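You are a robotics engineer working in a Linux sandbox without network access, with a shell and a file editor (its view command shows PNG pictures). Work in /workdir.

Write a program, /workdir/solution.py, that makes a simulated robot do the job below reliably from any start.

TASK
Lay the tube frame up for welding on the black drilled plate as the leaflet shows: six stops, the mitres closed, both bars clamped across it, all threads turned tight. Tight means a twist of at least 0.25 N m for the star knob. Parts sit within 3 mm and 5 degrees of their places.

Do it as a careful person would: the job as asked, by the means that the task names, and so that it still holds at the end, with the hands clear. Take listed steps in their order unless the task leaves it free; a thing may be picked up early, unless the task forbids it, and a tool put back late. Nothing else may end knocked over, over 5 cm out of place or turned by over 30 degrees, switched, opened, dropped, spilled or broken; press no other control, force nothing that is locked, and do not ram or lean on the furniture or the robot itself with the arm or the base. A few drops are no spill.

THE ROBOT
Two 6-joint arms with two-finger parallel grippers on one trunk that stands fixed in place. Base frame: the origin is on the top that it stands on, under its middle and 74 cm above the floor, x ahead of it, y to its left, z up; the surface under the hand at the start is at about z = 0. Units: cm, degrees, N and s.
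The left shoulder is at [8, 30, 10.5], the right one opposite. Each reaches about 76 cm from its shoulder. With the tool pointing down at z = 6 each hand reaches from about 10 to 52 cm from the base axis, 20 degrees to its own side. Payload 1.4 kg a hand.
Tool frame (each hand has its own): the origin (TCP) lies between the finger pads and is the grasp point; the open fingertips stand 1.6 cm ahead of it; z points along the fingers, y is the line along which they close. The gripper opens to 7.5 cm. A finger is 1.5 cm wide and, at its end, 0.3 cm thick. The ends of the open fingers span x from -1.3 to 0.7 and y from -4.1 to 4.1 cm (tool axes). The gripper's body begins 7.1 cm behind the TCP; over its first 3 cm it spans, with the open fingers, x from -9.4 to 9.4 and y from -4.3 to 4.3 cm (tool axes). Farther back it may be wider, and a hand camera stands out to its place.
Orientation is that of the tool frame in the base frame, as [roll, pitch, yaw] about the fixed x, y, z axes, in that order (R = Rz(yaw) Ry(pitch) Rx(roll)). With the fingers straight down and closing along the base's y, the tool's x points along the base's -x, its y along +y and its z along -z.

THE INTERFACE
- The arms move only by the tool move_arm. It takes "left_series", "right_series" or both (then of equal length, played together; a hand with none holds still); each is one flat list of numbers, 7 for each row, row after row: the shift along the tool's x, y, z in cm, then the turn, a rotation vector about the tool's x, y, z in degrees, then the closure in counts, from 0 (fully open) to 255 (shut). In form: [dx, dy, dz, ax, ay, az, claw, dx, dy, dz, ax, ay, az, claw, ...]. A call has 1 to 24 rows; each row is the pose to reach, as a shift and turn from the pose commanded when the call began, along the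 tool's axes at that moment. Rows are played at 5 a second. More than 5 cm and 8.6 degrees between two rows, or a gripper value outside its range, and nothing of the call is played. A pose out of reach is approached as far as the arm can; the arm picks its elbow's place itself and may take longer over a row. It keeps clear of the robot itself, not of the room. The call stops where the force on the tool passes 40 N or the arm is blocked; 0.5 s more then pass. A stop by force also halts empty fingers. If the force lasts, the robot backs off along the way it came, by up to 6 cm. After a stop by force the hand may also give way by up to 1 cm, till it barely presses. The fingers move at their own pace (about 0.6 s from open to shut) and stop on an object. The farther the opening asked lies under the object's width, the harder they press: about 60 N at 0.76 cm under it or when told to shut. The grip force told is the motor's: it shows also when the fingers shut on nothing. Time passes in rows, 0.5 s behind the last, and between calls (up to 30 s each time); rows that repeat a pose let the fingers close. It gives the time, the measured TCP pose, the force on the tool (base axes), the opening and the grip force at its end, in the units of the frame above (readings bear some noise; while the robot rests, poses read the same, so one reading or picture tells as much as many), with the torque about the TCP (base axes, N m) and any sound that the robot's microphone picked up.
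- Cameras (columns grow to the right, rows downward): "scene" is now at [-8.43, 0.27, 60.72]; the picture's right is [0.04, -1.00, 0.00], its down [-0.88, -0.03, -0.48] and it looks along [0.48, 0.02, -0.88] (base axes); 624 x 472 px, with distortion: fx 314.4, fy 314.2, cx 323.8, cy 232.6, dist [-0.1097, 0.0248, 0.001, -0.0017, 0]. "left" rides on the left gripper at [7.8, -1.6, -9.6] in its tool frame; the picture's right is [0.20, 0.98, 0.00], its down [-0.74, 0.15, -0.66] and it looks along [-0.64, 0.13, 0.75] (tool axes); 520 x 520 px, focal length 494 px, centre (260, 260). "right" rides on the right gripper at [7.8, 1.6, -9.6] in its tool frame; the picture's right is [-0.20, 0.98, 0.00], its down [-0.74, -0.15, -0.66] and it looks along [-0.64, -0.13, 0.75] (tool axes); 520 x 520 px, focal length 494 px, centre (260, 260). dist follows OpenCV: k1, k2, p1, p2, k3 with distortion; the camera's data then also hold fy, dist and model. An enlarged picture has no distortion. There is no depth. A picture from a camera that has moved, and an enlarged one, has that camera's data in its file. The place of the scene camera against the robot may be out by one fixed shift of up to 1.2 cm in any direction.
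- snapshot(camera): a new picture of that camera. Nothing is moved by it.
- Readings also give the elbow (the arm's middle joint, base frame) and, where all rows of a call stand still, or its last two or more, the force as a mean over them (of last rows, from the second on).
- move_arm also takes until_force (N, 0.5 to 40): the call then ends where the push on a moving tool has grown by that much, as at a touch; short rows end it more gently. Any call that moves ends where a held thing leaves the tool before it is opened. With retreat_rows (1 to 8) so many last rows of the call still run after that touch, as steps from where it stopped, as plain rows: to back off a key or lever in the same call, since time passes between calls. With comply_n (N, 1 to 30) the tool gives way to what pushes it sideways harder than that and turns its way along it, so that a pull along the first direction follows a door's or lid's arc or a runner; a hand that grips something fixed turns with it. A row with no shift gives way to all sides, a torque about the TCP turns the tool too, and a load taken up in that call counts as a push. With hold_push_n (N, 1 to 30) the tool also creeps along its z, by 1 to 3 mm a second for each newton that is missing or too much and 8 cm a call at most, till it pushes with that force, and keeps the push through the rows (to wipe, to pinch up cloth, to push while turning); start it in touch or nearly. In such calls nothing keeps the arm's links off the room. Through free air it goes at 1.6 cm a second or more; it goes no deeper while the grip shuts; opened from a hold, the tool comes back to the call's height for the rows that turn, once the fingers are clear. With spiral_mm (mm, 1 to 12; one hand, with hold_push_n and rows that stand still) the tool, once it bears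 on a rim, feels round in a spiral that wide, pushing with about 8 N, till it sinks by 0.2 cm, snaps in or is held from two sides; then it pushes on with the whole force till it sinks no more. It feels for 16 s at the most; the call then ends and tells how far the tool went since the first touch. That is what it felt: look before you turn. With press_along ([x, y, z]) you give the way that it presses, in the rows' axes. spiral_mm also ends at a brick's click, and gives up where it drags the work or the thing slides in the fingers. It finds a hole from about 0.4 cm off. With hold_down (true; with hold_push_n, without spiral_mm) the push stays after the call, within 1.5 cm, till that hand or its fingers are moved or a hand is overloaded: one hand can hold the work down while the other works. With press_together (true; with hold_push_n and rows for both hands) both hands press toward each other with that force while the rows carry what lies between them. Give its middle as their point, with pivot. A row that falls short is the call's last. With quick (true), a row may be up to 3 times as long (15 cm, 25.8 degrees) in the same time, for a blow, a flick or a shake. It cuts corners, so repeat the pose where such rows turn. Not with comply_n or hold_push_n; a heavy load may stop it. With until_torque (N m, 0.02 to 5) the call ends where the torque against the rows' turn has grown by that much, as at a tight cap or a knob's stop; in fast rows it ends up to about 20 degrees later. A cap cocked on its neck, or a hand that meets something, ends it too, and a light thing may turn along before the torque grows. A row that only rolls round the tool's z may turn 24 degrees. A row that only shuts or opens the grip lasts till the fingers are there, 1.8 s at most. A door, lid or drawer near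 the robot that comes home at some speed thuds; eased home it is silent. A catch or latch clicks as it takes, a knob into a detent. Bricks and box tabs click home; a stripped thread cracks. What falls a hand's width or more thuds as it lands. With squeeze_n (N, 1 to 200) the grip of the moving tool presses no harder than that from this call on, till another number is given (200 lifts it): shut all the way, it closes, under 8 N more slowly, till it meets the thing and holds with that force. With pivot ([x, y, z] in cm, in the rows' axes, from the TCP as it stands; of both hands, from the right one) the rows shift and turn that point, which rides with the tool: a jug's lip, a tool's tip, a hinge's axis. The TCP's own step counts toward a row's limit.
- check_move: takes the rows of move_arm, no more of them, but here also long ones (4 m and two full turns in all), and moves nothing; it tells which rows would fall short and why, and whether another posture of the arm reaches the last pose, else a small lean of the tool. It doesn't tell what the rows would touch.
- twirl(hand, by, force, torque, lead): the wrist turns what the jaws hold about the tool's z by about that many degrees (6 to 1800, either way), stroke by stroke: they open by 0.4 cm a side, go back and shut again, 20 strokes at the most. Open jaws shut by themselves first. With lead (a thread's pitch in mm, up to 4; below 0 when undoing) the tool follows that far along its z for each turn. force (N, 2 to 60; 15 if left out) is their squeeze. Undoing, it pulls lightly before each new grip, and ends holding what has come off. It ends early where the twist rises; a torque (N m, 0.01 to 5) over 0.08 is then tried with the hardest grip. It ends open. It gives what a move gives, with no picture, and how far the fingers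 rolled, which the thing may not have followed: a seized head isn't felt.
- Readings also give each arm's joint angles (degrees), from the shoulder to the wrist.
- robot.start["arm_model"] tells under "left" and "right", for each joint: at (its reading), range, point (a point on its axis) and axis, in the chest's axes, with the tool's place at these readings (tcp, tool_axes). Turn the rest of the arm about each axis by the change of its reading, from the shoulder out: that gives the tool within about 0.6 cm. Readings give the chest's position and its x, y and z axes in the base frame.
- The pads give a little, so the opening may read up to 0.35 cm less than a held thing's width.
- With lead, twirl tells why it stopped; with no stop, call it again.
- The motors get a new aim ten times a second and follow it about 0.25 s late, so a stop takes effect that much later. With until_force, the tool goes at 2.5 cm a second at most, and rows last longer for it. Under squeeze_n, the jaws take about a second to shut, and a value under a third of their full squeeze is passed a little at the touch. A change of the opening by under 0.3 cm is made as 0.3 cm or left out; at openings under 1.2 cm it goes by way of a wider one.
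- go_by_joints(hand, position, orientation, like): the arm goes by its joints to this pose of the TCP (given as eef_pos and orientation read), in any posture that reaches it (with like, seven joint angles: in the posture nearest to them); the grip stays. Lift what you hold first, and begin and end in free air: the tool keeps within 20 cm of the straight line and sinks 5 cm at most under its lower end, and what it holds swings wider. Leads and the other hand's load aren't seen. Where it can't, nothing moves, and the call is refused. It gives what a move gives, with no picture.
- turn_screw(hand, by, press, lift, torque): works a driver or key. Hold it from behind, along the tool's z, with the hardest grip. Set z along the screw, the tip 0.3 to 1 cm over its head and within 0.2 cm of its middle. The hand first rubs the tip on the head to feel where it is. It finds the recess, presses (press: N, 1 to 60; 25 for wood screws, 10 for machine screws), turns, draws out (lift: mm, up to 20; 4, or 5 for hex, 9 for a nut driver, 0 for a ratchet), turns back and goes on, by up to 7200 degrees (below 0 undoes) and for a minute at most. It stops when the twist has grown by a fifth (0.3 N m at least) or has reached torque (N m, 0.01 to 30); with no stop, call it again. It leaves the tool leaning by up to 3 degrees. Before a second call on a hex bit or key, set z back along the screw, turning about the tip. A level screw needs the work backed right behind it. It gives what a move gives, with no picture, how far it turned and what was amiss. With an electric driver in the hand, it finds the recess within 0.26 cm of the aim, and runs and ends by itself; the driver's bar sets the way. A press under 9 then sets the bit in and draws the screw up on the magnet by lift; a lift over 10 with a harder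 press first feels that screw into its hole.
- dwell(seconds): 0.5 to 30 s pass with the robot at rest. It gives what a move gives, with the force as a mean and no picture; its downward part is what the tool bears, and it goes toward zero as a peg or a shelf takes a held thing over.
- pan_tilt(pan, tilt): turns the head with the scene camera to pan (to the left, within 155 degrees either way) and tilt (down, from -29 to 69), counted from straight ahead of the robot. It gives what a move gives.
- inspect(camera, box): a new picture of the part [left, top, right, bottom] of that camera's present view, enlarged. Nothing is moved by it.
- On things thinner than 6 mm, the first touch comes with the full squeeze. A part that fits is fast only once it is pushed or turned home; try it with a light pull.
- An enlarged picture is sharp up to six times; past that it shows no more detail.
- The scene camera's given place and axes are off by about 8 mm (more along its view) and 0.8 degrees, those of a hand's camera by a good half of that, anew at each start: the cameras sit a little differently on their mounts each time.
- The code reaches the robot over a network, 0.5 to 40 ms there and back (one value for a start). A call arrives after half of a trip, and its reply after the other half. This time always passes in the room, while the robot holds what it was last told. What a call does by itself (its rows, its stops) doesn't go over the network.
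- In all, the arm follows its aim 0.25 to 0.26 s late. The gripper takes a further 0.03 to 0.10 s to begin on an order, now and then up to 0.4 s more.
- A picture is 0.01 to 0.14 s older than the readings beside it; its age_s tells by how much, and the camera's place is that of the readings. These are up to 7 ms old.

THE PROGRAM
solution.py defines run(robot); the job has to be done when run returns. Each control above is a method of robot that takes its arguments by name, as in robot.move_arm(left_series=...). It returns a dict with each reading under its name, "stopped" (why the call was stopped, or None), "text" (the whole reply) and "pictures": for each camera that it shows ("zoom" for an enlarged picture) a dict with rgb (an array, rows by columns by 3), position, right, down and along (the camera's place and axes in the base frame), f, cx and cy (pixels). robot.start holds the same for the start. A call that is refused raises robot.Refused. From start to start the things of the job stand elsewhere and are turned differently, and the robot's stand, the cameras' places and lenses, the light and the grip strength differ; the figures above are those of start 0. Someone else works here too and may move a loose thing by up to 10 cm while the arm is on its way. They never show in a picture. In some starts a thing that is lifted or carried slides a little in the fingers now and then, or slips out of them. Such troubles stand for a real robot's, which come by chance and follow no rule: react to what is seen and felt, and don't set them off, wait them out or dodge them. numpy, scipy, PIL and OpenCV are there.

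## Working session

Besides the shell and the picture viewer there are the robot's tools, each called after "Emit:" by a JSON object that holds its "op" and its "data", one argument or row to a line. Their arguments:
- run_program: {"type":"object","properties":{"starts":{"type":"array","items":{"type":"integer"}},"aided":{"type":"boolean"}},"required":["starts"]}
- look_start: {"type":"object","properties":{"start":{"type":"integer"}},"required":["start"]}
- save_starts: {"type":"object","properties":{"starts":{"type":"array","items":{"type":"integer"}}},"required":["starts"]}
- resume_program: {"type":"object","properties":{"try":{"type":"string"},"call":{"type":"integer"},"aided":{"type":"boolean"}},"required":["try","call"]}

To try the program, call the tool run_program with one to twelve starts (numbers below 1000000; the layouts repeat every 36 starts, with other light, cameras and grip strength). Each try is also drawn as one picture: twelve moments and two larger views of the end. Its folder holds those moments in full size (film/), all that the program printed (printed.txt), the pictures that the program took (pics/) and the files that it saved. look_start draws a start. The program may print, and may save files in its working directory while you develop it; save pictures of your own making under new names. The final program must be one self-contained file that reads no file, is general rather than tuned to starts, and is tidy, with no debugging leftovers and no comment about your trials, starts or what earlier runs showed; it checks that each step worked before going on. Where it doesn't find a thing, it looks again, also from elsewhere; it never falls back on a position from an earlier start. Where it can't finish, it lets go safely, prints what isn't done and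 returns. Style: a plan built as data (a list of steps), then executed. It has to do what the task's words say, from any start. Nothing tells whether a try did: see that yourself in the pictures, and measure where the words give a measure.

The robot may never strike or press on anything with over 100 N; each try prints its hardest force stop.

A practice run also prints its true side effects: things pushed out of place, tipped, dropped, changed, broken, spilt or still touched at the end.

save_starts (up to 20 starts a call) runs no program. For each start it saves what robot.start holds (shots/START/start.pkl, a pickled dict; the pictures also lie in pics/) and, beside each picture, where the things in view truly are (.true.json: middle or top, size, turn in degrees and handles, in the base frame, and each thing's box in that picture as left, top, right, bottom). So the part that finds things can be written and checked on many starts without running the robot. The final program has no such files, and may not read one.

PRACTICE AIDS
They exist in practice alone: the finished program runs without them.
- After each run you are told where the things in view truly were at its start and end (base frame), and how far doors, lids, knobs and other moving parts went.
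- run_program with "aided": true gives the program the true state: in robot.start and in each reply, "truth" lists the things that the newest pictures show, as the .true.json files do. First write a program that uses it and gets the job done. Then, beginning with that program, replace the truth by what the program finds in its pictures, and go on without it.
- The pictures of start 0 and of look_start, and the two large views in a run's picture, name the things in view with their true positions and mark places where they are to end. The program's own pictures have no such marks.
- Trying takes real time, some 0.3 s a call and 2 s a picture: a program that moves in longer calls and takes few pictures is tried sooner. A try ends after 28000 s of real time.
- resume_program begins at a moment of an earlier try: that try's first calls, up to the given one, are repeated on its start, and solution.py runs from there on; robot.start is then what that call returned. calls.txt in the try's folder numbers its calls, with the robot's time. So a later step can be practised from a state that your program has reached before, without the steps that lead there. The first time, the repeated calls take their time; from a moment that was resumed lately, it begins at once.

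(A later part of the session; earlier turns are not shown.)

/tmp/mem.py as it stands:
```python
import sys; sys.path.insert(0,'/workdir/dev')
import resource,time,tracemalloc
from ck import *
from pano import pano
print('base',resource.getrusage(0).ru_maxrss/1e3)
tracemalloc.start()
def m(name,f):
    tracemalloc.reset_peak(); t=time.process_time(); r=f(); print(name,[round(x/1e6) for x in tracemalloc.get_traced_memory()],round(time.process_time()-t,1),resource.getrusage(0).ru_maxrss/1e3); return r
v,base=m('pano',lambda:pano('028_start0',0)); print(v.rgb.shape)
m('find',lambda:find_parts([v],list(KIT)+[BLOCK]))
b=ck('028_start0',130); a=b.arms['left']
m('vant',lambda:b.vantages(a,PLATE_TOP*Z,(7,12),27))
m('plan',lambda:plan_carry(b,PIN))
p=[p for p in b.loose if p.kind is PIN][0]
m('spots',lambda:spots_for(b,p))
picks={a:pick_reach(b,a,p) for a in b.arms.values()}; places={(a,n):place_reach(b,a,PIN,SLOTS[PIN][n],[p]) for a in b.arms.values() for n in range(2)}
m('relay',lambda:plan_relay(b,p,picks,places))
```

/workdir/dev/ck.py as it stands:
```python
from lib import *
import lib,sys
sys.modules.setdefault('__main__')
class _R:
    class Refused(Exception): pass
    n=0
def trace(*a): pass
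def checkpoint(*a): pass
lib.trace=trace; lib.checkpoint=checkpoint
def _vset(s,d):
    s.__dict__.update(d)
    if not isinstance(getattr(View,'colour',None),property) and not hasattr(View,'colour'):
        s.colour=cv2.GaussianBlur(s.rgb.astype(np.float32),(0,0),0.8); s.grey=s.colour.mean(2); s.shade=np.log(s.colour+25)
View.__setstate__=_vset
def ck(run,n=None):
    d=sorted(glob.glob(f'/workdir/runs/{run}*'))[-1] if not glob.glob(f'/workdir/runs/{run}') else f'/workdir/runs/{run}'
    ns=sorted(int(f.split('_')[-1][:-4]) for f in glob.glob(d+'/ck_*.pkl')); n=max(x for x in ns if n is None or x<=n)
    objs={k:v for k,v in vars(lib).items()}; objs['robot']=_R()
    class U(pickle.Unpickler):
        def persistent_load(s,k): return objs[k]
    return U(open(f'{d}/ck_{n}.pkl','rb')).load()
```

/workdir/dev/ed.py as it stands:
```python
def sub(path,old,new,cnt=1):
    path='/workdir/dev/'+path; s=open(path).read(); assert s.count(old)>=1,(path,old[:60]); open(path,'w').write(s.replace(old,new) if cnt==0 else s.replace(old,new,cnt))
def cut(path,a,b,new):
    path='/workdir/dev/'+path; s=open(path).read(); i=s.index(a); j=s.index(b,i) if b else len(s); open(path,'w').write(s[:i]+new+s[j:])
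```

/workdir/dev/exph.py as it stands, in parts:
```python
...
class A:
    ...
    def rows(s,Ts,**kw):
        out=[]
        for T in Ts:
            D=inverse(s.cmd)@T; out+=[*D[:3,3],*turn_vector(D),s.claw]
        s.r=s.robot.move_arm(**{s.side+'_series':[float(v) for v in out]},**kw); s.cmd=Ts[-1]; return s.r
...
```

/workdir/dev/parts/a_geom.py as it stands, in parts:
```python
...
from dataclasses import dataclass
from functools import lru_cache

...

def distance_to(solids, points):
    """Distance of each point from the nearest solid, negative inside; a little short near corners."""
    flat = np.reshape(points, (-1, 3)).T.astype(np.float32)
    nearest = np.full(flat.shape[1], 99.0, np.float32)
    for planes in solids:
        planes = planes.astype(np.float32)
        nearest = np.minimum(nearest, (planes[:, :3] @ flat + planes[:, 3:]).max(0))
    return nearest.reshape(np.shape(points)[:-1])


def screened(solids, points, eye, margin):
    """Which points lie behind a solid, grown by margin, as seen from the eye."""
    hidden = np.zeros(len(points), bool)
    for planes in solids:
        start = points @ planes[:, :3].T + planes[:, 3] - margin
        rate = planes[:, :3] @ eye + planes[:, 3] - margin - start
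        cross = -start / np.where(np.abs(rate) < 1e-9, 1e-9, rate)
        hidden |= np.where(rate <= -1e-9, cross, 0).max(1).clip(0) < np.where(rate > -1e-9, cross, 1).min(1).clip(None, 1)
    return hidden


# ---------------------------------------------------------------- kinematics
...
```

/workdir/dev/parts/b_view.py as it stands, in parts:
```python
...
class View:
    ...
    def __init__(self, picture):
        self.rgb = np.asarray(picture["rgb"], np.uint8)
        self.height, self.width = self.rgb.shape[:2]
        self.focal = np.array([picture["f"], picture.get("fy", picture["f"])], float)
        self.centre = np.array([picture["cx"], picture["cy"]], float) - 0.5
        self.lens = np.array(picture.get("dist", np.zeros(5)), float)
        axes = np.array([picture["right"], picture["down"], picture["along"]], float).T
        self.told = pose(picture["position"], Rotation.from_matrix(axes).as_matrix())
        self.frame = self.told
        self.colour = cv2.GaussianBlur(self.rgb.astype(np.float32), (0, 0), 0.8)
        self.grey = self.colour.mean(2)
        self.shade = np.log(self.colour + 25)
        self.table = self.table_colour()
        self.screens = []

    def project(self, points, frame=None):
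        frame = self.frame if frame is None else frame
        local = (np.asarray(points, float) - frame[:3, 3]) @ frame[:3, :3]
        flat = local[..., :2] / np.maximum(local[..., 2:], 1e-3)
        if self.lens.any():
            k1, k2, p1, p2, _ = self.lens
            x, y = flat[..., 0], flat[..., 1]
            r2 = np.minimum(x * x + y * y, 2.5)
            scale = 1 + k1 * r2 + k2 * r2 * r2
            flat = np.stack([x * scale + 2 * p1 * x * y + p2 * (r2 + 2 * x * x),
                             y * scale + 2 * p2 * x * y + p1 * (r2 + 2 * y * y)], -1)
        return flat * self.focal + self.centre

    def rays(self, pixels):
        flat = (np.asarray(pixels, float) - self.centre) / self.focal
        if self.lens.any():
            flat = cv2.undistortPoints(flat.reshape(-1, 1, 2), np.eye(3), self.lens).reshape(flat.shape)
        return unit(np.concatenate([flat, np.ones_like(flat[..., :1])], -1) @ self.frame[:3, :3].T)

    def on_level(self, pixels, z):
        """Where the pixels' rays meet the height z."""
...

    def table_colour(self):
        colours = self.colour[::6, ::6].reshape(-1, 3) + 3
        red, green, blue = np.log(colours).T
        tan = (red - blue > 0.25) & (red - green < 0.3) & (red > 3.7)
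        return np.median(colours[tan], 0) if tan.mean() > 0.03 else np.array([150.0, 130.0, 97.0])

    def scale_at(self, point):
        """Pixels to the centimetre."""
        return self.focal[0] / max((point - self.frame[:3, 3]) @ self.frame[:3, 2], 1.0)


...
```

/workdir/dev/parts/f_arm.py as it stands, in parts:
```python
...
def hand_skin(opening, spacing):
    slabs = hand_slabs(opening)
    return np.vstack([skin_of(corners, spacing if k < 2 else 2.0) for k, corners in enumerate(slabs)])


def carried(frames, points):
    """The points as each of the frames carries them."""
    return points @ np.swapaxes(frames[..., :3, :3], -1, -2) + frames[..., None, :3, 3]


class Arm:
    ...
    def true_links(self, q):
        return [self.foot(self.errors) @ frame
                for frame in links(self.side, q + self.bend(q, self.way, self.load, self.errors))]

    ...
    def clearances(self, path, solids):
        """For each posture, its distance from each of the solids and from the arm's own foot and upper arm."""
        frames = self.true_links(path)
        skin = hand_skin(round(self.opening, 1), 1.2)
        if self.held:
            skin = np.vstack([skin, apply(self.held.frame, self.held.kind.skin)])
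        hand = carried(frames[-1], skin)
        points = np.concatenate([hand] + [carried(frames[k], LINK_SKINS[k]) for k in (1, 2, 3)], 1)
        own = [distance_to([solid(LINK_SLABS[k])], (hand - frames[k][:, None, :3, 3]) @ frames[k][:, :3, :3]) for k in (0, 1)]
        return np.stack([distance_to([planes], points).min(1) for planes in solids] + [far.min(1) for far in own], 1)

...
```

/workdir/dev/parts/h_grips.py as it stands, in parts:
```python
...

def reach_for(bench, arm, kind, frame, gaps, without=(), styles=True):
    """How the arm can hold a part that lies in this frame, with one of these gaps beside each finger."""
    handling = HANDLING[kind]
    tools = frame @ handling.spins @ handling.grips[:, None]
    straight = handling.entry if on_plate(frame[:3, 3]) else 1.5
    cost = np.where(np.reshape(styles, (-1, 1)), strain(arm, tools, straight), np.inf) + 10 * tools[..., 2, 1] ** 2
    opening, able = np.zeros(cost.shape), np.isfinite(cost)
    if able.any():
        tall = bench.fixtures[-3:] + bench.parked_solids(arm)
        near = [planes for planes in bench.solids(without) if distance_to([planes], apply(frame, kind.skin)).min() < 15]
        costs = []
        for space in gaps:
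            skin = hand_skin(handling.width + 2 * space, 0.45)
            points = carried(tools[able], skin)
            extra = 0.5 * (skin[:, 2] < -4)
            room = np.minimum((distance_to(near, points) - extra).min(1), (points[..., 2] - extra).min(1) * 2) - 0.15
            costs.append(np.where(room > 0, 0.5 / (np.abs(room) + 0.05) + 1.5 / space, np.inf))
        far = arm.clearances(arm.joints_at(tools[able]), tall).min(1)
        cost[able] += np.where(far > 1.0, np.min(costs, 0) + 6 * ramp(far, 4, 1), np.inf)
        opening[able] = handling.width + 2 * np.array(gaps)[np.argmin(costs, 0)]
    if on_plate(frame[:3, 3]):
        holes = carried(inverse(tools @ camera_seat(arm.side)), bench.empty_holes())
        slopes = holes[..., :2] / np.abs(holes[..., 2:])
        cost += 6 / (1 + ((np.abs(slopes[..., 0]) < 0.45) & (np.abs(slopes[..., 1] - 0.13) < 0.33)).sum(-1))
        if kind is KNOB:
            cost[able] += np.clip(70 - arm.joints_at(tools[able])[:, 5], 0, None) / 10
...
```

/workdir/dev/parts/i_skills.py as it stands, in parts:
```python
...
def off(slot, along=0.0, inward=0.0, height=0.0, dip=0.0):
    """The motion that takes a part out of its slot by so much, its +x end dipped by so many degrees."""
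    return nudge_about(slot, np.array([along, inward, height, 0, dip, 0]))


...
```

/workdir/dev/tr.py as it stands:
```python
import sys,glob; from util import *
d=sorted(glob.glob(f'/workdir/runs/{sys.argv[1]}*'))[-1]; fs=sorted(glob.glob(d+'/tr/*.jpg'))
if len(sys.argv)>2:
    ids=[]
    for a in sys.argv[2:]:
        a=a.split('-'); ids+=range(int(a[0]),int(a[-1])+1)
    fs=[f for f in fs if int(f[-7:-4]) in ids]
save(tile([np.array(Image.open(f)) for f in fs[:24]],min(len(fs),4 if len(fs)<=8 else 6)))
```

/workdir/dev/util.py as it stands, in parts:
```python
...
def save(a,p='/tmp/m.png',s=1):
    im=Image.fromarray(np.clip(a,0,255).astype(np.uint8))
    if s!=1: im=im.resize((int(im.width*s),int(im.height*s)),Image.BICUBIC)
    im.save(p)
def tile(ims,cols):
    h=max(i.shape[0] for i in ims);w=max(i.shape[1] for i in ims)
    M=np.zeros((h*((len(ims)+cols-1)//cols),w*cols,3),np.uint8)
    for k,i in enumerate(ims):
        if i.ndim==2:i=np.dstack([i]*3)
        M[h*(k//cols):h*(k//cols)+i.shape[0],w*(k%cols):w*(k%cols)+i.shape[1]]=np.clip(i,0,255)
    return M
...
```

```bash
cd /workdir/runs/028_start8; grep -n "STEP 5" trace.txt | head -1; awk '/STEP 5/{f=1} f' trace.txt | cut -c1-210 | head -120
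```

```text
92:[213] STEP 5 lay the long tubes 508.50 468.80
[213] STEP 5 lay the long tubes 508.50 468.80
[213] carry long tube left 0 9.93 [ 7.68 30.39 -0.02] [-7.45  0.    4.5 ] [ 2. 25. 96. 51.  1. -3.] [-55.  21.  90.  62.  -5. -36.] 4.50
[216] refind long t m0.80 s1.00 c0.89 v0.65 #34 [0.05 0.05 0.03]
[219] refind long t m0.75 s0.93 c0.90 v0.66 #35 [ 0.05 -0.03 -0.06]
[219] miss [-0.08  0.03 -0.01  0.13 -0.39  0.12]
[220] grip 2.47 58.00
[224] holes 8 [-0.01  0.03 -0.02 -0.    0.07  0.02]
[224] load long t m0.59 s0.90 c0.77 v0.29 #36 [-0.02 -0.02 -0.16 -0.12  0.1   0.17]
[226] ends long t m0.85 s1.00 c0.96 v0.45 #37 #38 1.00 [ 0.07  0.11 -0.15  0.15  0.   -0.05]
[228] holes 6 [-0.03  0.01 -0.01  0.03  0.12  0.01]
[228] load long t m0.58 s0.95 c0.77 v0.29 #39 [-0.02 -0.04 -0.1  -0.82  0.47 -0.04]
[230] ends long t m0.85 s1.00 c0.98 v0.45 #40 #41 1.00 [ 0.02  0.1  -0.2   0.02 -0.04  0.05]
[230] aim [-0.11  0.03  0.04] [ 0.13 -0.07  0.06 -0.18 -0.19  0.03]
[231] enter [ 0.07  0.07 -0.17] [1.6, -1.6, -2.9]
[233] holes 7 [-0.05  0.01 -0.04 -0.01  0.17  0.16]
[233] load long t m0.59 s0.97 c0.76 v0.24 #42 [ 0.11 -0.01 -0.03  0.01 -0.11 -0.64]
[235] ends long t m0.76 s0.96 c0.99 v0.31 #43 #44 1.00 [ 0.11  0.06 -0.15 -0.04 -0.   -0.05]
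[235] settle [-0.24  0.06  0.13  0.44  0.07  0.99]
[237] holes 6 [-0.03 -0.01 -0.04  0.    0.11  0.1 ]
[237] load long t m0.64 s1.00 c0.77 v0.24 #45 [ 0.06  0.    0.    0.08  0.05 -0.16]
[239] ends long t m0.79 s0.99 c0.99 v0.32 #46 #47 1.00 [ 0.07  0.05 -0.14 -0.02 -0.01 -0.04]
[239] settle [-0.02  0.1   0.09  0.25  0.27  0.07]
[240] push 0.00 [0.1  0.14 0.27] [-0.45 -0.04 -0.11]
[241] push 0.30 [0.06 0.19 0.24] [-0.39  0.03 -0.11]
[242] push 0.60 [0.05 0.17 0.23] [-0.37  0.11 -0.09]
[243] push 0.90 [0.05 0.14 0.24] [-0.22  0.06 -0.12]
[244] push 1.20 [0.06 0.15 0.23] [-0.3   0.11 -0.1 ]
[245] push 1.50 [0.04 0.14 0.25] [-0.29  0.06 -0.08]
[251] measure long t m0.85 s0.95 c0.95 v0.57 #48 #49 #50 [-0.14 -0.12 -0.04  0.05 -0.05 -0.15]
[251] carry long tube left None 21.63 [-6.46 23.04 -0.04] [-29.38  45.9    0.  ] [-15.  -3. 130.  45.   1.   1.] [ 86. -20. 142.  59.  -8. -87.] 4.50
[254] refind long t m0.76 s0.96 c0.89 v0.62 #51 [ 0.14 -0.08 -0.05]
[257] refind long t m0.72 s0.92 c0.90 v0.64 #52 [ 0.26 -0.04  0.  ]
[257] miss [-0.32  0.06 -0.14  0.08 -0.61  0.08]
[258] grip 2.47 58.40
[262] holes 0 [ 0. -0.  0. -0.  0. -0.]
[262] load long t m0.48 s0.79 c0.97 v0.29 #53 [-0.03  0.01 -0.04  0.02  0.43  0.06]
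[266] carry long tube left 1 10.89 [-29.38  45.9    0.  ] [7.45 0.   4.5 ] [ 85. -19. 142.  61.  22.  93.] [-37.  40.  61.  68. -15. -53.] 4.50
[271] refind long t m0.60 s0.76 c0.99 v0.62 #54 [-0.97 -0.32 -0.13]
[274] refind long t m0.69 s0.84 c0.98 v0.72 #55 [-0.19  0.11  0.01]
[274] miss [-0.3  -0.24 -0.07  0.06 -0.39  0.48]
[275] grip 2.47 58.20
[279] holes 5 [-0.01 -0.04 -0.02 -0.2   0.01  0.09]
[279] load long t m0.64 s0.98 c0.99 v0.28 #56 [-0.02 -0.   -0.25  0.45 -0.08 -0.2 ]
[281] ends long t m0.67 s0.79 c0.98 v0.46 #57 #58 1.00 [ 0.57 -0.27  0.05 -0.01 -0.18 -0.11]
[283] holes 4 [-0.05  0.08 -0.01  0.07  0.11  0.16]
[283] load long t m0.68 s0.98 c0.97 v0.33 #59 [ 0.02  0.01  0.    0.08  0.31 -0.16]
[285] ends long t m0.84 s0.99 c0.94 v0.46 #60 #61 0.98 [ 0.05 -0.17 -0.13 -0.19 -0.02  0.16]
[285] aim [-0.04  0.02  0.02] [ 0.06 -0.23  0.37 -0.31 -0.14 -0.17]
[286] enter [-0.09  0.09 -0.25] [3.2, -2.0, -3.3]
[288] holes 4 [ 0.01  0.02  0.   -0.   -0.08  0.08]
[288] load long t m0.57 s0.81 c0.93 v0.34 #62 [-0.03 -0.08 -0.2  -0.4   0.82 -0.28]
[290] ends long t m0.71 s0.91 c0.93 v0.28 #63 #64 1.00 [ 0.01 -0.05 -0.11 -0.05  0.08  0.25]
[290] settle [ 0.06  0.1   0.18 -0.37 -0.35  0.13]
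[291] push 0.00 [-0.11  0.08  0.39] [-0.16  0.17 -0.01]
[292] push 0.30 [-0.11  0.08  0.42] [-0.23  0.12 -0.06]
[293] push 0.60 [-0.12  0.08  0.38] [-0.22  0.1  -0.06]
[294] push 0.90 [-0.11  0.08  0.36] [-0.27  0.14 -0.05]
[295] push 1.20 [-0.12  0.09  0.33] [-0.13  0.13 -0.03]
[296] push 1.50 [-0.11  0.09  0.32] [-0.15  0.16 -0.03]
[302] measure long t m0.80 s0.96 c0.96 v0.43 #65 #66 #67 [ 0.12 -0.06 -0.02 -0.12  0.05 -0.17]
[302] STEP 6 true up the long tubes 628.90 468.80
[302] STEP 7 lay the short tubes 628.90 468.80
[302] carry short tube left 1 12.23 [-2.43 47.46 -0.02] [ 0.   12.45  4.5 ] [ 33.  13. 112.  40. -11. -37.] [-29.  13. 102.  49.  10.  26.] 4.50
[305] refind short  m0.76 s0.99 c0.94 v0.52 #68 [ 0.24 -0.04  0.02]
[308] refind short  m0.60 s0.75 c0.96 v0.60 #69 [-0.02  0.04  0.04]
[308] miss [-0.05  0.11 -0.32 -0.96 -0.39 -0.34]
[309] grip 2.47 58.00
[312] holes 2 [ 0.07 -0.15 -0.13 -0.29 -0.21 -0.11]
[312] load short  m0.67 s0.96 c1.00 v0.37 #70 [-0.05  0.01 -0.09  0.34 -0.67  0.17]
[314] holes 2 [ 0.09 -0.14 -0.06 -0.39 -0.2  -0.13]
[314] load short  m0.63 s0.94 c0.97 v0.36 #71 [-0.32 -0.03 -0.14 -0.04 -2.35  0.29]
[314] aim [ 0.31  0.07 -0.01] [-0.11 -0.09 -0.28  0.27  0.15  0.23]
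[316] holes 2 [ 0.13 -0.09  0.01 -0.28 -0.21 -0.18]
[316] load short  m0.57 s0.88 c0.96 v0.35 #72 [-0.29 -0.01 -0.01 -0.03 -1.08  0.06]
[316] aim [0.32 0.06 0.1 ] [-0.02 -0.1  -0.27  0.27 -0.08  0.24]
[318] holes 2 [ 0.09 -0.09 -0.02 -0.2  -0.26 -0.15]
[318] load short  m0.60 s0.91 c1.00 v0.38 #73 [-0.11  0.02  0.35  0.02  3.54 -0.33]
[318] aim [ 0.19 -0.08 -0.3 ] [-0.   -0.33  0.01 -0.03  0.04  0.32]
[319] enter [ 0.39 -0.21  0.73] [1.8, -0.5, 1.4]
[320] push 0.00 [ 0.48 -0.24  0.71] [ 1.03 -0.94 -0.52]
[321] push 0.30 [ 0.39 -0.23  0.56] [ 0.76 -1.07 -0.38]
[322] push 0.60 [ 0.02 -0.13  0.36] [ 0.55 -0.23  0.08]
[323] level [-0.48  0.12  1.66] [ 1.34 -0.75  0.14] [1.3, -1.0, 6.5]
[325] holes 2 [ 0.09 -0.11 -0.05 -0.33 -0.19 -0.13]
[325] load short  m0.70 s0.97 c1.00 v0.39 #74 [-0.46 -0.01  0.1  -0.07  4.37 -0.21]
[327] holes 2 [ 0.09 -0.13 -0.01 -0.38 -0.25 -0.11]
[327] load short  m0.59 s0.90 c0.98 v0.39 #75 [ 0.08  0.03  0.03  0.39  0.46 -0.33]
[327] aim [ 0.05  0.08 -0.03] [ 0.02 -0.31  0.04  0.03 -0.24  0.23]
[328] enter [ 0.42 -0.28  0.83] [2.8, -0.3, 2.0]
[329] push 0.00 [ 0.51 -0.31  0.85] [ 1.28 -1.67 -0.85]
[330] push 0.30 [ 0.42 -0.29  0.81] [ 1.19 -1.49 -0.74]
[331] push 0.60 [ 0.13 -0.17  0.6 ] [ 0.83 -0.64 -0.53]
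[332] push 0.90 [ 0.1  -0.17  0.6 ] [ 0.82 -0.68 -0.49]
[333] push 1.20 [-0.18 -0.06  0.43] [ 0.6   0.01 -0.14]
[334] level [-0.56  0.11  1.72] [ 1.46 -0.5   0.41] [-1.0, 0.3, 6.1]
[336] holes 2 [ 0.02 -0.09 -0.04 -0.22 -0.07 -0.07]
[336] load short  m0.58 s0.86 c0.86 v0.39 #76 [-0.08 -0.01 -0.27  0.18  1.31  0.22]
[338] holes 2 [ 0.08 -0.07 -0.01 -0.26 -0.23 -0.06]
[338] load short  m0.46 s0.80 c1.00 v0.40 #77 [ 0.14 -0.   -0.13 -0.1  -0.01  0.06]
[338] aim [-0.06  0.06 -0.01] [-0.09 -0.47  0.1   0.11 -0.18  0.3 ]
[339] enter [ 0.14 -0.14  0.54] [0.4, 0.2, -1.1]
[340] push 0.00 [ 0.14 -0.19  0.51] [ 0.63 -0.96 -0.41]
[341] push 0.30 [ 0.14 -0.18  0.49] [ 0.67 -0.9  -0.36]
[342] push 0.60 [ 0.01 -0.1   0.42] [ 0.49 -0.56 -0.25]
[343] level [-0.48  0.09  1.77] [ 1.4  -0.67 -0.2 ] [0.3, 0.4, 6.0]
[344] SETBACK the short tube does not go down between its stop and the mitres
[347] STEP 7 lay the short tubes 694.00 695.00
[347] carry short tube left 1 16.21 [-2.2  47.46  0.04] [ 0.   12.45  4.5 ] [ 32.  13. 112.  40. -10. -36.] [-29.  13. 102.  49.  10.  26.] 4.50
[349] holes 2 [ 0.06 -0.1  -0.04 -0.23 -0.19 -0.03]
[349] load short  m0.52 s0.79 c0.94 v0.41 #78 [-0.34 -0.02  0.02  0.31  0.03  0.31]
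[351] holes 2 [ 0.06 -0.1  -0.03 -0.34 -0.12 -0.15]
[351] load short  m0.55 s0.78 c1.00 v0.41 #79 [-0.06  0.01  0.19 -0.25  2.13 -0.13]
[351] aim [ 0.23  0.12 -0.34] [-0.   -0.18 -0.15  0.21 -0.23  0.13]
[353] holes 2 [ 0.08 -0.1  -0.01 -0.31 -0.23 -0.07]
[353] load short  m0.43 s0.73 c1.00 v0.42 #80 [-0.05  0.01  0.06  0.02  0.79 -0.14]
[353] aim [ 0.12  0.01 -0.12] [-0.06 -0.28 -0.17  0.28 -0.13  0.22]
[354] enter [ 0.2  -0.19  0.33] [3.0, -1.1, -1.2]
[355] push 0.00 [ 0.3  -0.19  0.33] [ 0.44 -0.53 -0.37]
[356] push 0.30 [ 0.   -0.2   0.26] [ 0.49 -0.41 -0.28]
[357] level [-0.56  0.08  1.74] [ 1.02 -0.44  0.19] [-0.3, 0.9, 7.7]
```

```bash
cd /workdir/dev; python3 tr.py 028_start8 68-80 84-92
```

```text
(no output)
```

View /tmp/m.png

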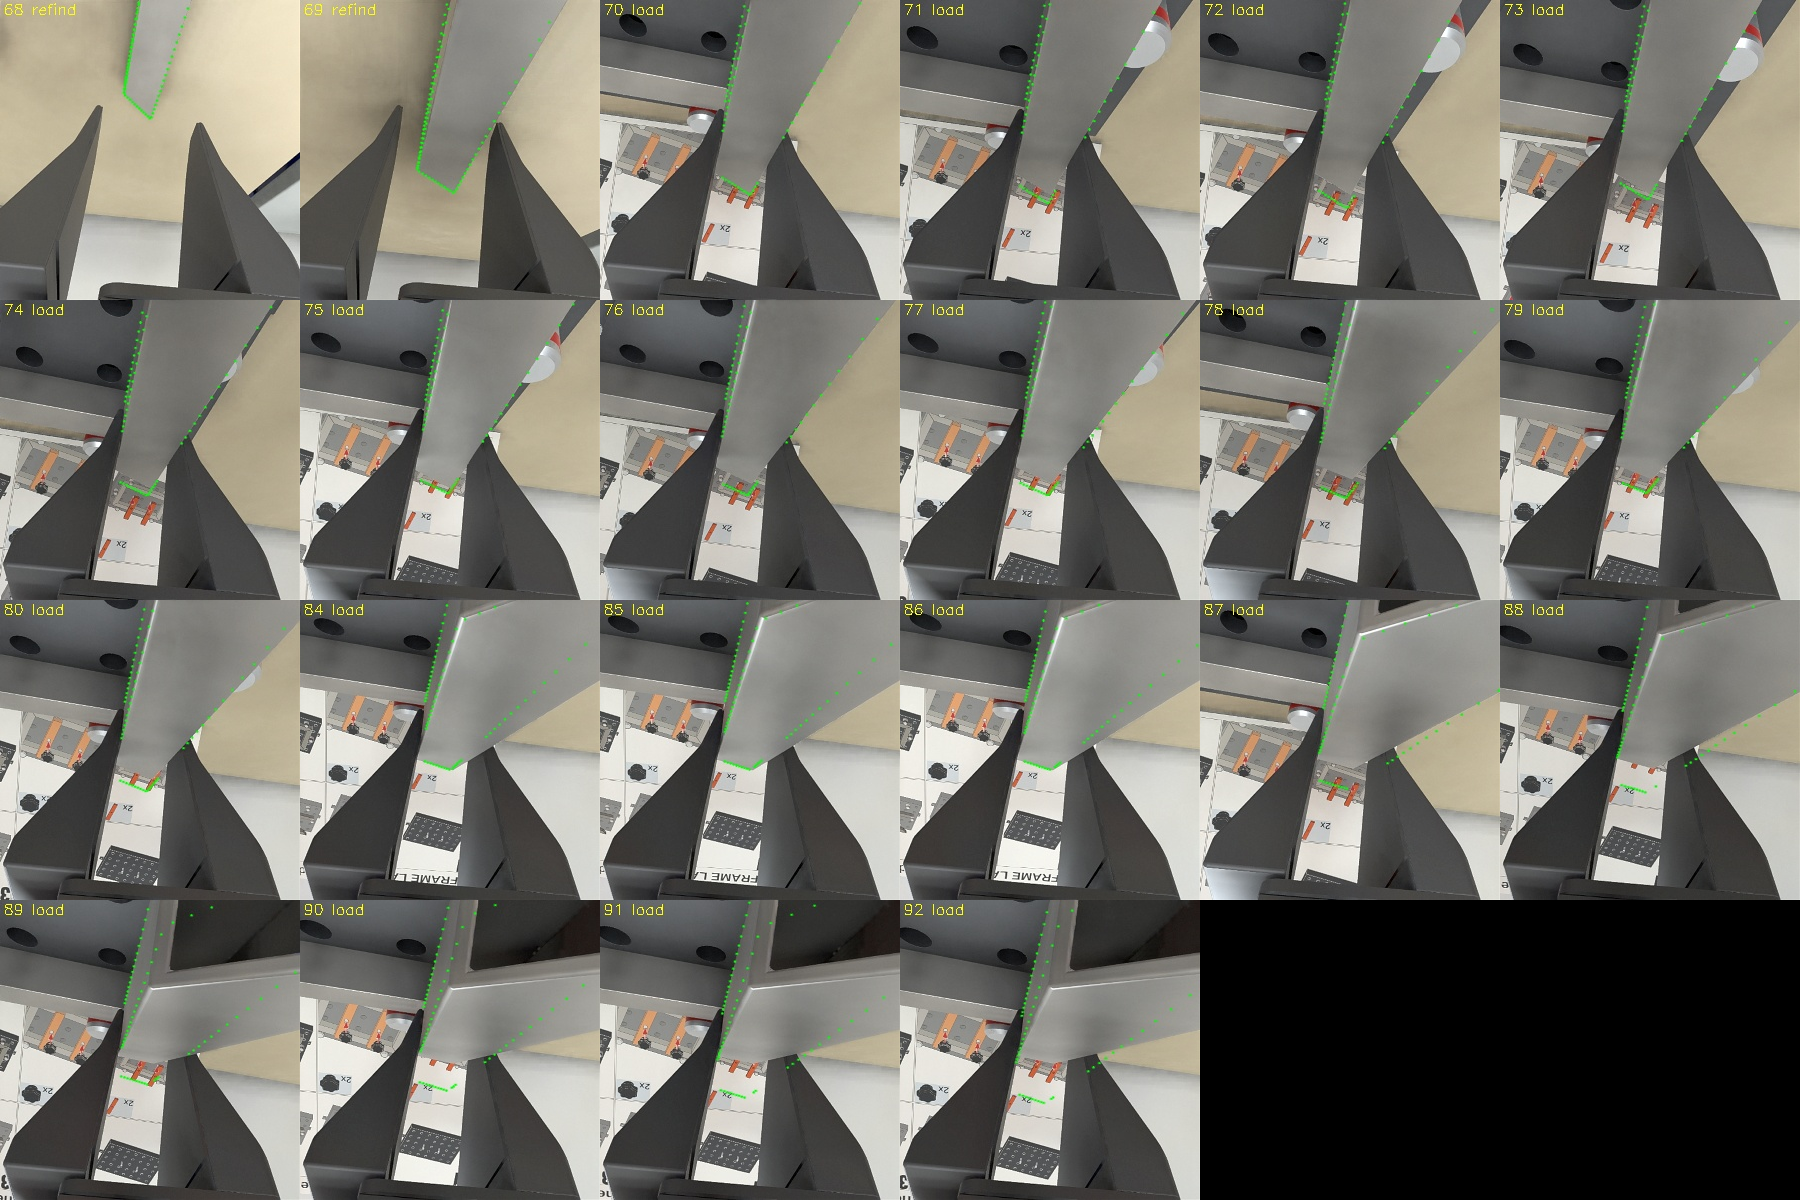

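```bash
cd /workdir/runs/028_start5; grep -n -B8 -m2 "SETBACK" trace.txt | cut -c1-230; cd ../028_start7;  grep -B12 -m2 "SETBACK" trace.txt | cut -c1-230; grep -m3 "stock" trace.txt | cut -c1-700;  grep -m1 "truth" trace.txt | cut -c1-900; grep -m16 search trace.txt | cut -c1-100
```

```text
74-[173] holes 4 [ 0.01 -0.    0.09  0.04 -0.01  0.05]
75-[173] load stop p m0.92 s0.99 c1.00 v0.71 #27 [-0.01 -0.    0.02  0.01  0.12 -0.  ]
76-[173] aim [-0.   -0.11 -0.21] [ 0.08  0.02 -0.47  0.33 -0.12 -0.06]
77-[174] enter [-0.01  0.04  0.05] [2.1, 2.0, -0.7]
78-[175] down [ 0.01  0.02 -0.02] [2.6, 2.4, 0.0]
79-[179] measure stop p m0.82 s0.92 c1.00 v0.55 #28 [-0.06  0.    0.11 -0.   -0.58  0.  ]
80-[179] carry stop pin right 3 16.22 [ 22.73 -25.87  -0.01] [10.  10.   2.3] [ -18.   46.   64.   62.   23. -104.] [  27.   41.   68.   63.   24. -104.] 4.40
81-[183] refind stop p m0.19 s0.97 c0.00 v1.00 #29 [ 0.15 -0.03  0.11]
82:[183] SETBACK a stop pin is not where it was
--
98-[239] search left [-19.97  -5.4    0.  ] {'stop pin': 1}
99-[246] search right [ 5.35 59.06  0.  ] {'stop pin': 1}
100-[249] search right [  7.62 -51.39   0.  ] {'stop pin': 1}
101-[252] search right [-11.41  16.63   0.  ] {'stop pin': 1}
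102-[259] search left [  0.1  -10.94   0.  ] {'stop pin': 1}
103-[261] search left [-25.53 -14.32   0.  ] {'stop pin': 1}
104-[264] search left [-27.    55.69   0.  ] {'stop pin': 1}
105-[269] search right [ 26.85 -59.97   0.  ] {'stop pin': 1}
106:[269] SETBACK no stop pin is found that can be gripped
[179] grip 2.28 59.30
[183] holes 17 [-0.01  0.03 -0.02 -0.01 -0.01  0.  ]
[183] load stop p m0.89 s0.96 c1.00 v0.68 #10 [-0.06  0.02 -0.07  0.35 -0.33 -0.16]
[185] holes 11 [ 0.    0.03 -0.01 -0.04 -0.05 -0.02]
[185] load stop p m0.88 s0.95 c1.00 v0.68 #11 [ 0.03  0.   -0.04  0.07 -0.18 -0.02]
[185] aim [-0.1  -0.06 -0.08] [-0.06 -0.03 -0.1  -0.03  0.03  0.02]
[186] enter [-0.02  0.04 -0.02] [0.0, -0.7, -0.8]
[187] down [-0.01  0.02  0.06] [0.5, -0.2, 4.6]
[191] measure stop p m0.91 s0.98 c1.00 v0.71 #12 [-0.03 -0.01  0.09  0.15 -0.29  0.  ]
[191] carry stop pin left 1 9.16 [14.42 -6.68  0.  ] [-10.   10.    2.3] [-31.  54.  42.  70.   7.  30.] [-29. -17. 131.  55.  -8. -46.] 4.40
[199] refind stop p m0.82 s0.86 c0.97 v0.78 #13 [ 0.36 -0.19  0.24]
[202] refind stop p m0.09 s0.51 c0.00 v0.69 #14 [0.02 0.02 0.01]
[202] SETBACK a stop pin is not where it was
--
[438] search left [22.54 35.27  0.  ] {'stop pin': 1}
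[440] search left [-14.38  68.76   0.  ] {'stop pin': 1}
[444] search right [ 26.42 -47.57   0.  ] {'stop pin': 1}
[450] search left [ -9.78 -55.98   0.  ] {'stop pin': 1}
[457] search right [  6.89 -17.02   0.  ] {'stop pin': 1}
[464] search left [-22.57 -39.43   0.  ] {'stop pin': 1}
[467] search left [12.42 43.06  0.  ] {'stop pin': 1}
[473] search right [ 28.04 -34.36   0.  ] {'stop pin': 1}
[476] search right [-30.01 -10.43   0.  ] {'stop pin': 1}
[483] search left [ 3.51 22.24  0.  ] {'stop pin': 1}
[483] carry stop pin right 0 14.18 [ 26.57 -33.14   0.01] [-10.  -10.    2.3] [  -7.   68.   32.   75.   42. -100.] [ 80.  23. 104.  59. -37.  85.] 4.40
[491] refind stop p m0.20 s1.00 c0.00 v1.00 #29 [ 0.15 -0.25  0.19]
[491] SETBACK a stop pin is not where it was
[12] stock [('clamp ', 44.9, -39.3, 0.7, 0, 0.95), ('star k', 6.1, -14.5, 1.5, 0, 0.86), ('star k', 42.3, -23.7, 1.5, 0, 0.86), ('stop p', 61.3, -22.2, 2.7, 0, 0.83), ('clamp ', 22.3, -32.2, 0.7, 0, 0.82), ('blue b', 30.2, -15.7, 1.4, 0, 0.8), ('stop p', 50.4, -19.4, 2.7, 0, 0.78), ('stop p', 48.9, 4.2, 2.7, 0, 0.76), ('stop p', 48.3, -6.0, 2.7, 0, 0.72), ('stop p', 40.5, -8.1, 2.7, 0, 0.72), ('stop p', 14.5, 0.6, 2.7, 0, 0.7), ('long t', 40.2, 36.0, 1.2, 0, 0.55)] {'long tube': 1, 'short tube': 2}
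[30] stock [('clamp ', 22.3, -32.2, 0.7, 0, 0.98), ('clamp ', 44.9, -39.3, 0.7, 0, 0.97), ('long t', 38.8, 41.5, 1.2, 0, 0.94), ('long t', 40.3, 36.0, 1.2, 0, 0.9), ('short ', 31.8, 49.5, 1.2, 0, 0.87), ('star k', 42.3, -23.7, 1.5, 0, 0.84), ('short ', 45.1, 57.5, 1.2, 0, 0.84), ('blue b', 30.2, -15.7, 1.4, 0, 0.8), ('stop p', 50.4, -19.4, 2.7, 0, 0.8), ('stop p', 61.3, -22.2, 2.7, 0, 0.79), ('stop p', 48.9, 4.2, 2.7, 0, 0.78), ('stop p', 40.5, -8.1, 2.7, 0, 0.76), ('stop p', 14.5, 0.6, 2.7, 0, 0.72), ('stop p', 48.3, -6.0, 2.7, 0, 0.7)] {'star knob': 1}
[223] stock [('clamp ', 22.3, -32.2, 0.7, 0, 0.98), ('clamp ', 44.9, -39.3, 0.7, 0, 0.97), ('long t', 38.8, 41.5, 1.2, 0, 0.93), ('short ', 31.8, 49.5, 1.2, 0, 0.9), ('short ', 45.1, 57.5, 1.2, 0, 0.87), ('long t', 40.3, 36.0, 1.2, 0, 0.86), ('star k', 42.3, -23.7, 1.5, 0, 0.82), ('blue b', 30.2, -15.7, 1.4, 0, 0.8), ('stop p', 40.5, -8.1, 2.7, 0, 0.78), ('stop p', 61.3, -22.2, 2.7, 0, 0.76), ('stop p', 48.3, -6.0, 2.7, 0, 0.7), ('star k', 4.2, -26.5, 1.5, 0, 0.49)] {'stop pin': 1}
[12] truth [('stop p', 48.9, 4.3, 2.7, 129.0, 0), ('stop p', 40.4, -7.9, 2.7, -20.0, 0), ('stop p', 50.2, -19.3, 2.7, -60.0, 0), ('stop p', 48.2, -5.9, 2.7, 160.0, 0), ('stop p', 14.5, 0.9, 2.7, -153.0, 0), ('stop p', 61.1, -22.2, 2.7, -174.0, 0), ('long m', 40.5, 36.2, 1.3, 3.0, 0), ('long m', 39.1, 41.7, 1.3, 3.0, 0), ('short ', 32.2, 49.7, 1.3, -5.0, 0), ('short ', 45.5, 57.6, 1.3, 163.0, 0), ('orange', 44.6, -39.1, 0.7, -86.0, 0), ('orange', 22.0, -31.9, 0.7, 93.0, 0), ('star k', 42.0, -23.6, 1.5, -173.0, 0), ('star k', 5.9, -14.1, 1.5, 9.0, 0)]
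[86] search left [-29.45  44.93   0.  ] {'star knob': 1}
[89] search left [-21.24 -48.36   0.  ] {'star knob': 1}
[97] search right [-22.96  14.47   0.  ] {'star knob': 1}
[99] search right [ 5.51 -0.84  0.  ] {'star knob': 1}
[105] search left [27.03 41.3   0.  ] {'star knob': 1}
[111] search right [ 21.37 -41.36  -0.  ] {'star knob': 1}
[118] search left [-22.73 -33.91   0.  ] {'star knob': 1}
[120] search left [16.16 33.2   0.  ] {'star knob': 1}
[123] search left [-16.24 -53.46   0.  ] {'star knob': 1}
[129] search right [ 42.82 -52.41   0.  ] {'star knob': 1}
[134] search left [-7.42 47.85  0.  ] {'star knob': 1}
[140] search right [-28.02  20.89   0.  ] {'star knob': 1}
[142] search right [14.57 -0.33  0.  ] {'star knob': 1}
[148] search left [28.31 29.18  0.  ] {'star knob': 1}
[228] search right [-18.16  47.71   0.  ] {'stop pin': 1}
[236] search left [-22.92 -70.68   0.  ] {'stop pin': 1}
```

```bash
cd /workdir/dev; cat > /tmp/a.py <<'EOF'
import sys; sys.path.insert(0,'/workdir/dev')
from util import *
R='/workdir/runs/'
ims=[np.array(Image.open(R+f)) for f in ('028_start5/tr/029.jpg','028_start7/tr/013.jpg','028_start7/tr/014.jpg','028_start7/tr/029.jpg')]
p=np.array(Image.open(sorted(glob.glob(R+'028_start7/tr/pano*'))[1]).resize((1200,816)))
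save(np.vstack([tile(ims,4),p]))
EOF
python3 /tmp/a.py; ls /workdir/runs/028_start7/pics | head -80 | tr '\n' ' '
```

```text
000_left.json 000_left.png 000_right.json 000_right.png 000_scene.json 000_scene.png 001_zoom.json 001_zoom.png 002_zoom.json 002_zoom.png 003_zoom.json 003_zoom.png 004_zoom.json 004_zoom.png 005_zoom.json 005_zoom.png 006_zoom.json 006_zoom.png 007_zoom.json 007_zoom.png 008_zoom.json 008_zoom.png 009_zoom.json 009_zoom.png 010_zoom.json 010_zoom.png 011_zoom.json 011_zoom.png 012_zoom.json 012_zoom.png 024_zoom.json 024_zoom.png 025_zoom.json 025_zoom.png 026_zoom.json 026_zoom.png 027_zoom.json 027_zoom.png 028_zoom.json 028_zoom.png 029_zoom.json 029_zoom.png 030_zoom.json 030_zoom.png 031_zoom.json 031_zoom.png 032_zoom.json 032_zoom.png 033_zoom.json 033_zoom.png 034_zoom.json 034_zoom.png 035_zoom.json 035_zoom.png 041_left.json 041_left.png 045_left.json 045_left.png 047_left.json 047_left.png 051_left.json 051_left.png 055_left.json 055_left.png 058_left.json 058_left.png 060_left.json 060_left.png 064_left.json 064_left.png 067_left.json 067_left.png 078_right.json 078_right.png 080_right.json 080_right.png 083_right.json 083_right.png 086_right.json 086_right.png 
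```

View /tmp/m.png

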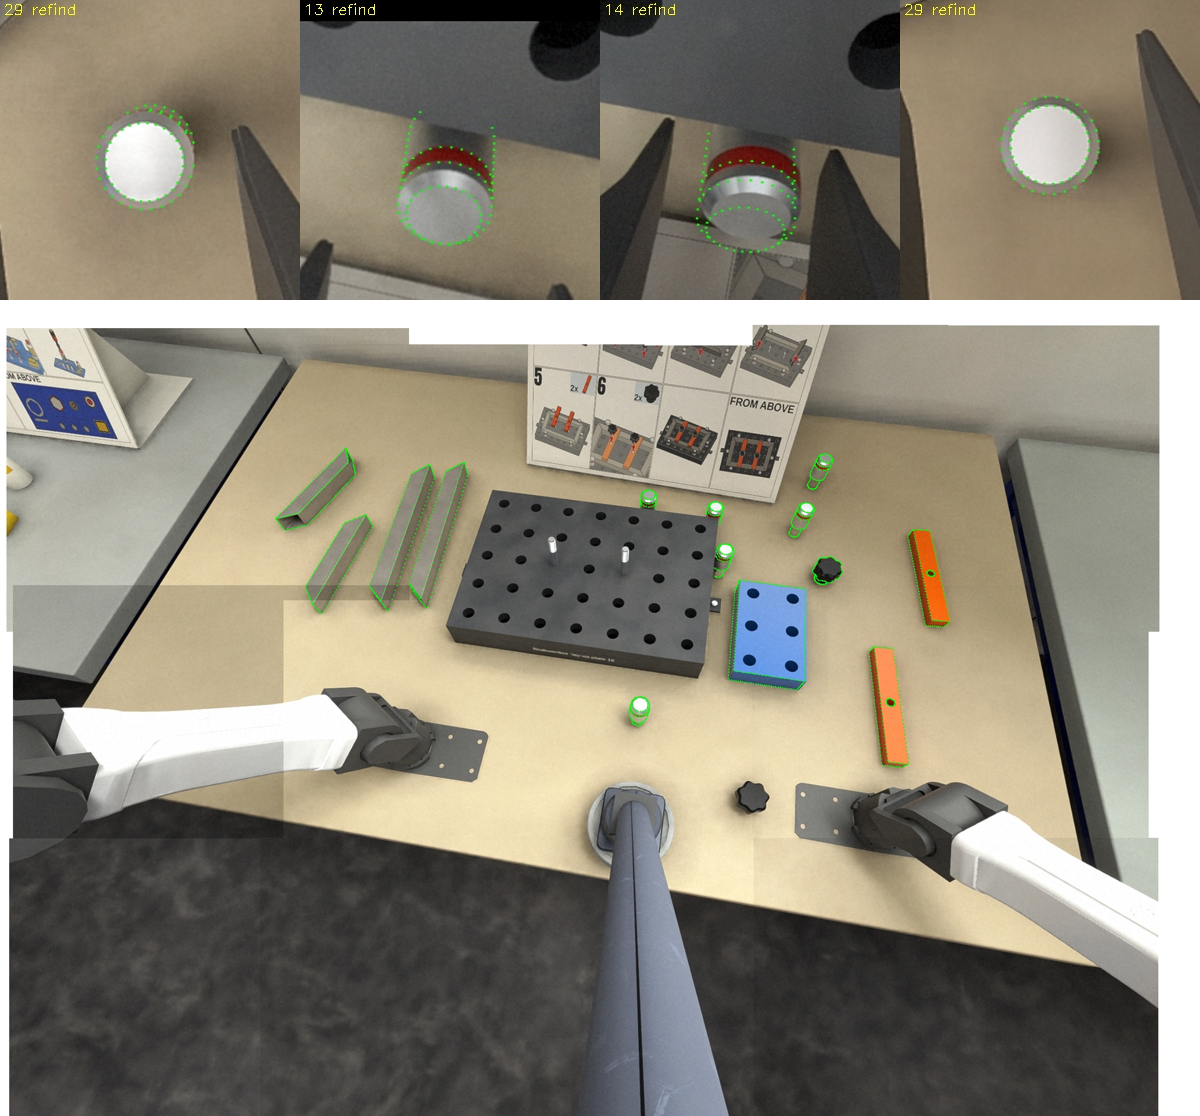

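```bash
cd /workdir/dev; cp -r parts parts_bak2; cat > /tmp/e.py <<'EOF'
import sys; sys.path.insert(0,'/workdir/dev')
from ed import *
cut('parts/a_geom.py','def distance_to(','def screened(','''def distance_to(solids, points):
    """Distance of each point from the nearest solid, negative inside; a little short near corners and far off."""
    flat = np.reshape(points, (-1, 3)).T.astype(np.float32)
    nearest = np.full(flat.shape[1], 99.0, np.float32)
    for planes in solids:
        planes = planes.astype(np.float32)
        few = planes if len(planes) < 10 else planes[[*planes[:, :3].argmax(0), *planes[:, :3].argmin(0)]]
        distance = (few[:, :3] @ flat + few[:, 3:]).max(0)
        if few is not planes:
            close = distance < np.minimum(nearest, 5)
            distance[close] = (planes[:, :3] @ flat[:, close] + planes[:, 3:]).max(0)
        nearest = np.minimum(nearest, distance)
    return nearest.reshape(np.shape(points)[:-1])


def in_batches(function, rows, size):
    """The function's results for all the rows, worked out for so many at a time to spare memory."""
    return np.concatenate([function(rows[first:first + size]) for first in range(0, len(rows), size)])


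''')
sub('parts/b_view.py','''        self.colour = cv2.GaussianBlur(self.rgb.astype(np.float32), (0, 0), 0.8)
        self.grey = self.colour.mean(2)
        self.shade = np.log(self.colour + 25)
        self.table = self.table_colour()
        self.screens = []
''','''        self.screens = []

    @cached_property
    def colour(self):
        return cv2.GaussianBlur(self.rgb.astype(np.float32), (0, 0), 0.8)

    @cached_property
    def grey(self):
        return self.colour.mean(2)

    @cached_property
    def shade(self):
        return cv2.log(self.colour + 25)

    @cached_property
    def table(self):
        """The table's colour."""
        colours = self.colour[::6, ::6].reshape(-1, 3) + 3
        red, green, blue = np.log(colours).T
        tan = (red - blue > 0.25) & (red - green < 0.3) & (red > 3.7)
        return np.median(colours[tan], 0) if tan.mean() > 0.03 else np.array([150.0, 130.0, 97.0])
''')
cut('parts/b_view.py','    def table_colour(self):','    def scale_at','')
sub('parts/a_geom.py','from functools import lru_cache','from functools import cached_property, lru_cache')
sub('parts/f_arm.py','''        frames = self.true_links(path)
        skin = hand_skin''','''        if len(path) > 60:
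            return in_batches(lambda postures: self.clearances(postures, solids), path, 60)
        frames = self.true_links(path)
        skin = hand_skin''')
cut('parts/h_grips.py','''        costs = []
        for space in gaps:''','''        far = arm.clear''','''        rooms = np.array([in_batches(partial(finger_room, handling.width + 2 * space, near), tools[able], 25) for space in gaps])
        costs = np.where(rooms > 0, 0.5 / (np.abs(rooms) + 0.05) + 1.5 / np.array(gaps)[:, None], np.inf)
''')
sub('parts/h_grips.py','def reach_for(','''def finger_room(opening, solids, tools):
    """The room that the hand has to spare in these poses, among solids and over the table."""
    skin = hand_skin(opening, 0.45)
    points = carried(tools, skin)
    extra = 0.5 * (skin[:, 2] < -4)
    return np.minimum((distance_to(solids, points) - extra).min(1), (points[..., 2] - extra).min(1) * 2) - 0.15


def reach_for(''')
sub('parts/a_geom.py','cached_property, lru_cache','cached_property, lru_cache, partial')
EOF
python3 /tmp/e.py; sed -i '/^def _vset/,/^View.__getstate__/c\View.__getstate__=_vget' harness.py; sed -i '/^def _vset/,/^View.__setstate__/d' ck.py; tail -12 harness.py; python3 /tmp/mem.py
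```

```text
    try: return f(*a)
    finally: pickle.dump(LAGS,open('lags.pkl','wb')); print(f'{time.time()-T0:.0f}s cpu {time.process_time():.0f}',[(k[:4],v[0],round(v[1]),v[2]) for k,v in TIMES.items()])
def _vget(s): return {k:v for k,v in s.__dict__.items() if k not in ('colour','grey','shade')}
View.__getstate__=_vget
_stock=Bench.take_stock
def _stock2(s,view):
    _stock(s,view); t=getattr(s.robot,'truth',None); _N[0]+=1; os.makedirs('tr',exist_ok=True); im=view.rgb.copy()
    for p in s.parts():
        for x in visible_edges(p,view)[1]: cv2.circle(im,(int(x[0]),int(x[1])),1,(0,255,0) if p in s.loose else (0,255,255),-1)
    cv2.imwrite(f'tr/pano{_N[0]:03d}.jpg',im[...,::-1]); trace('pano',_N[0])
    if t: trace('truth',[(x['name'][:6],*x['centre'],x['yaw'],x.get('tilt')) for x in t if 'leaf' not in x['name']])
Bench.take_stock=_stock2
base 100.34
holes 33
pano [72, 142] 2.5 257.344
(1603, 2358, 3)
find [118, 178] 16.3 291.316
vant [119, 129] 0.3 291.316
plan [119, 128] 6.9 291.316
spots [120, 121] 0.1 291.316
relay [119, 143] 10.3 291.316
```

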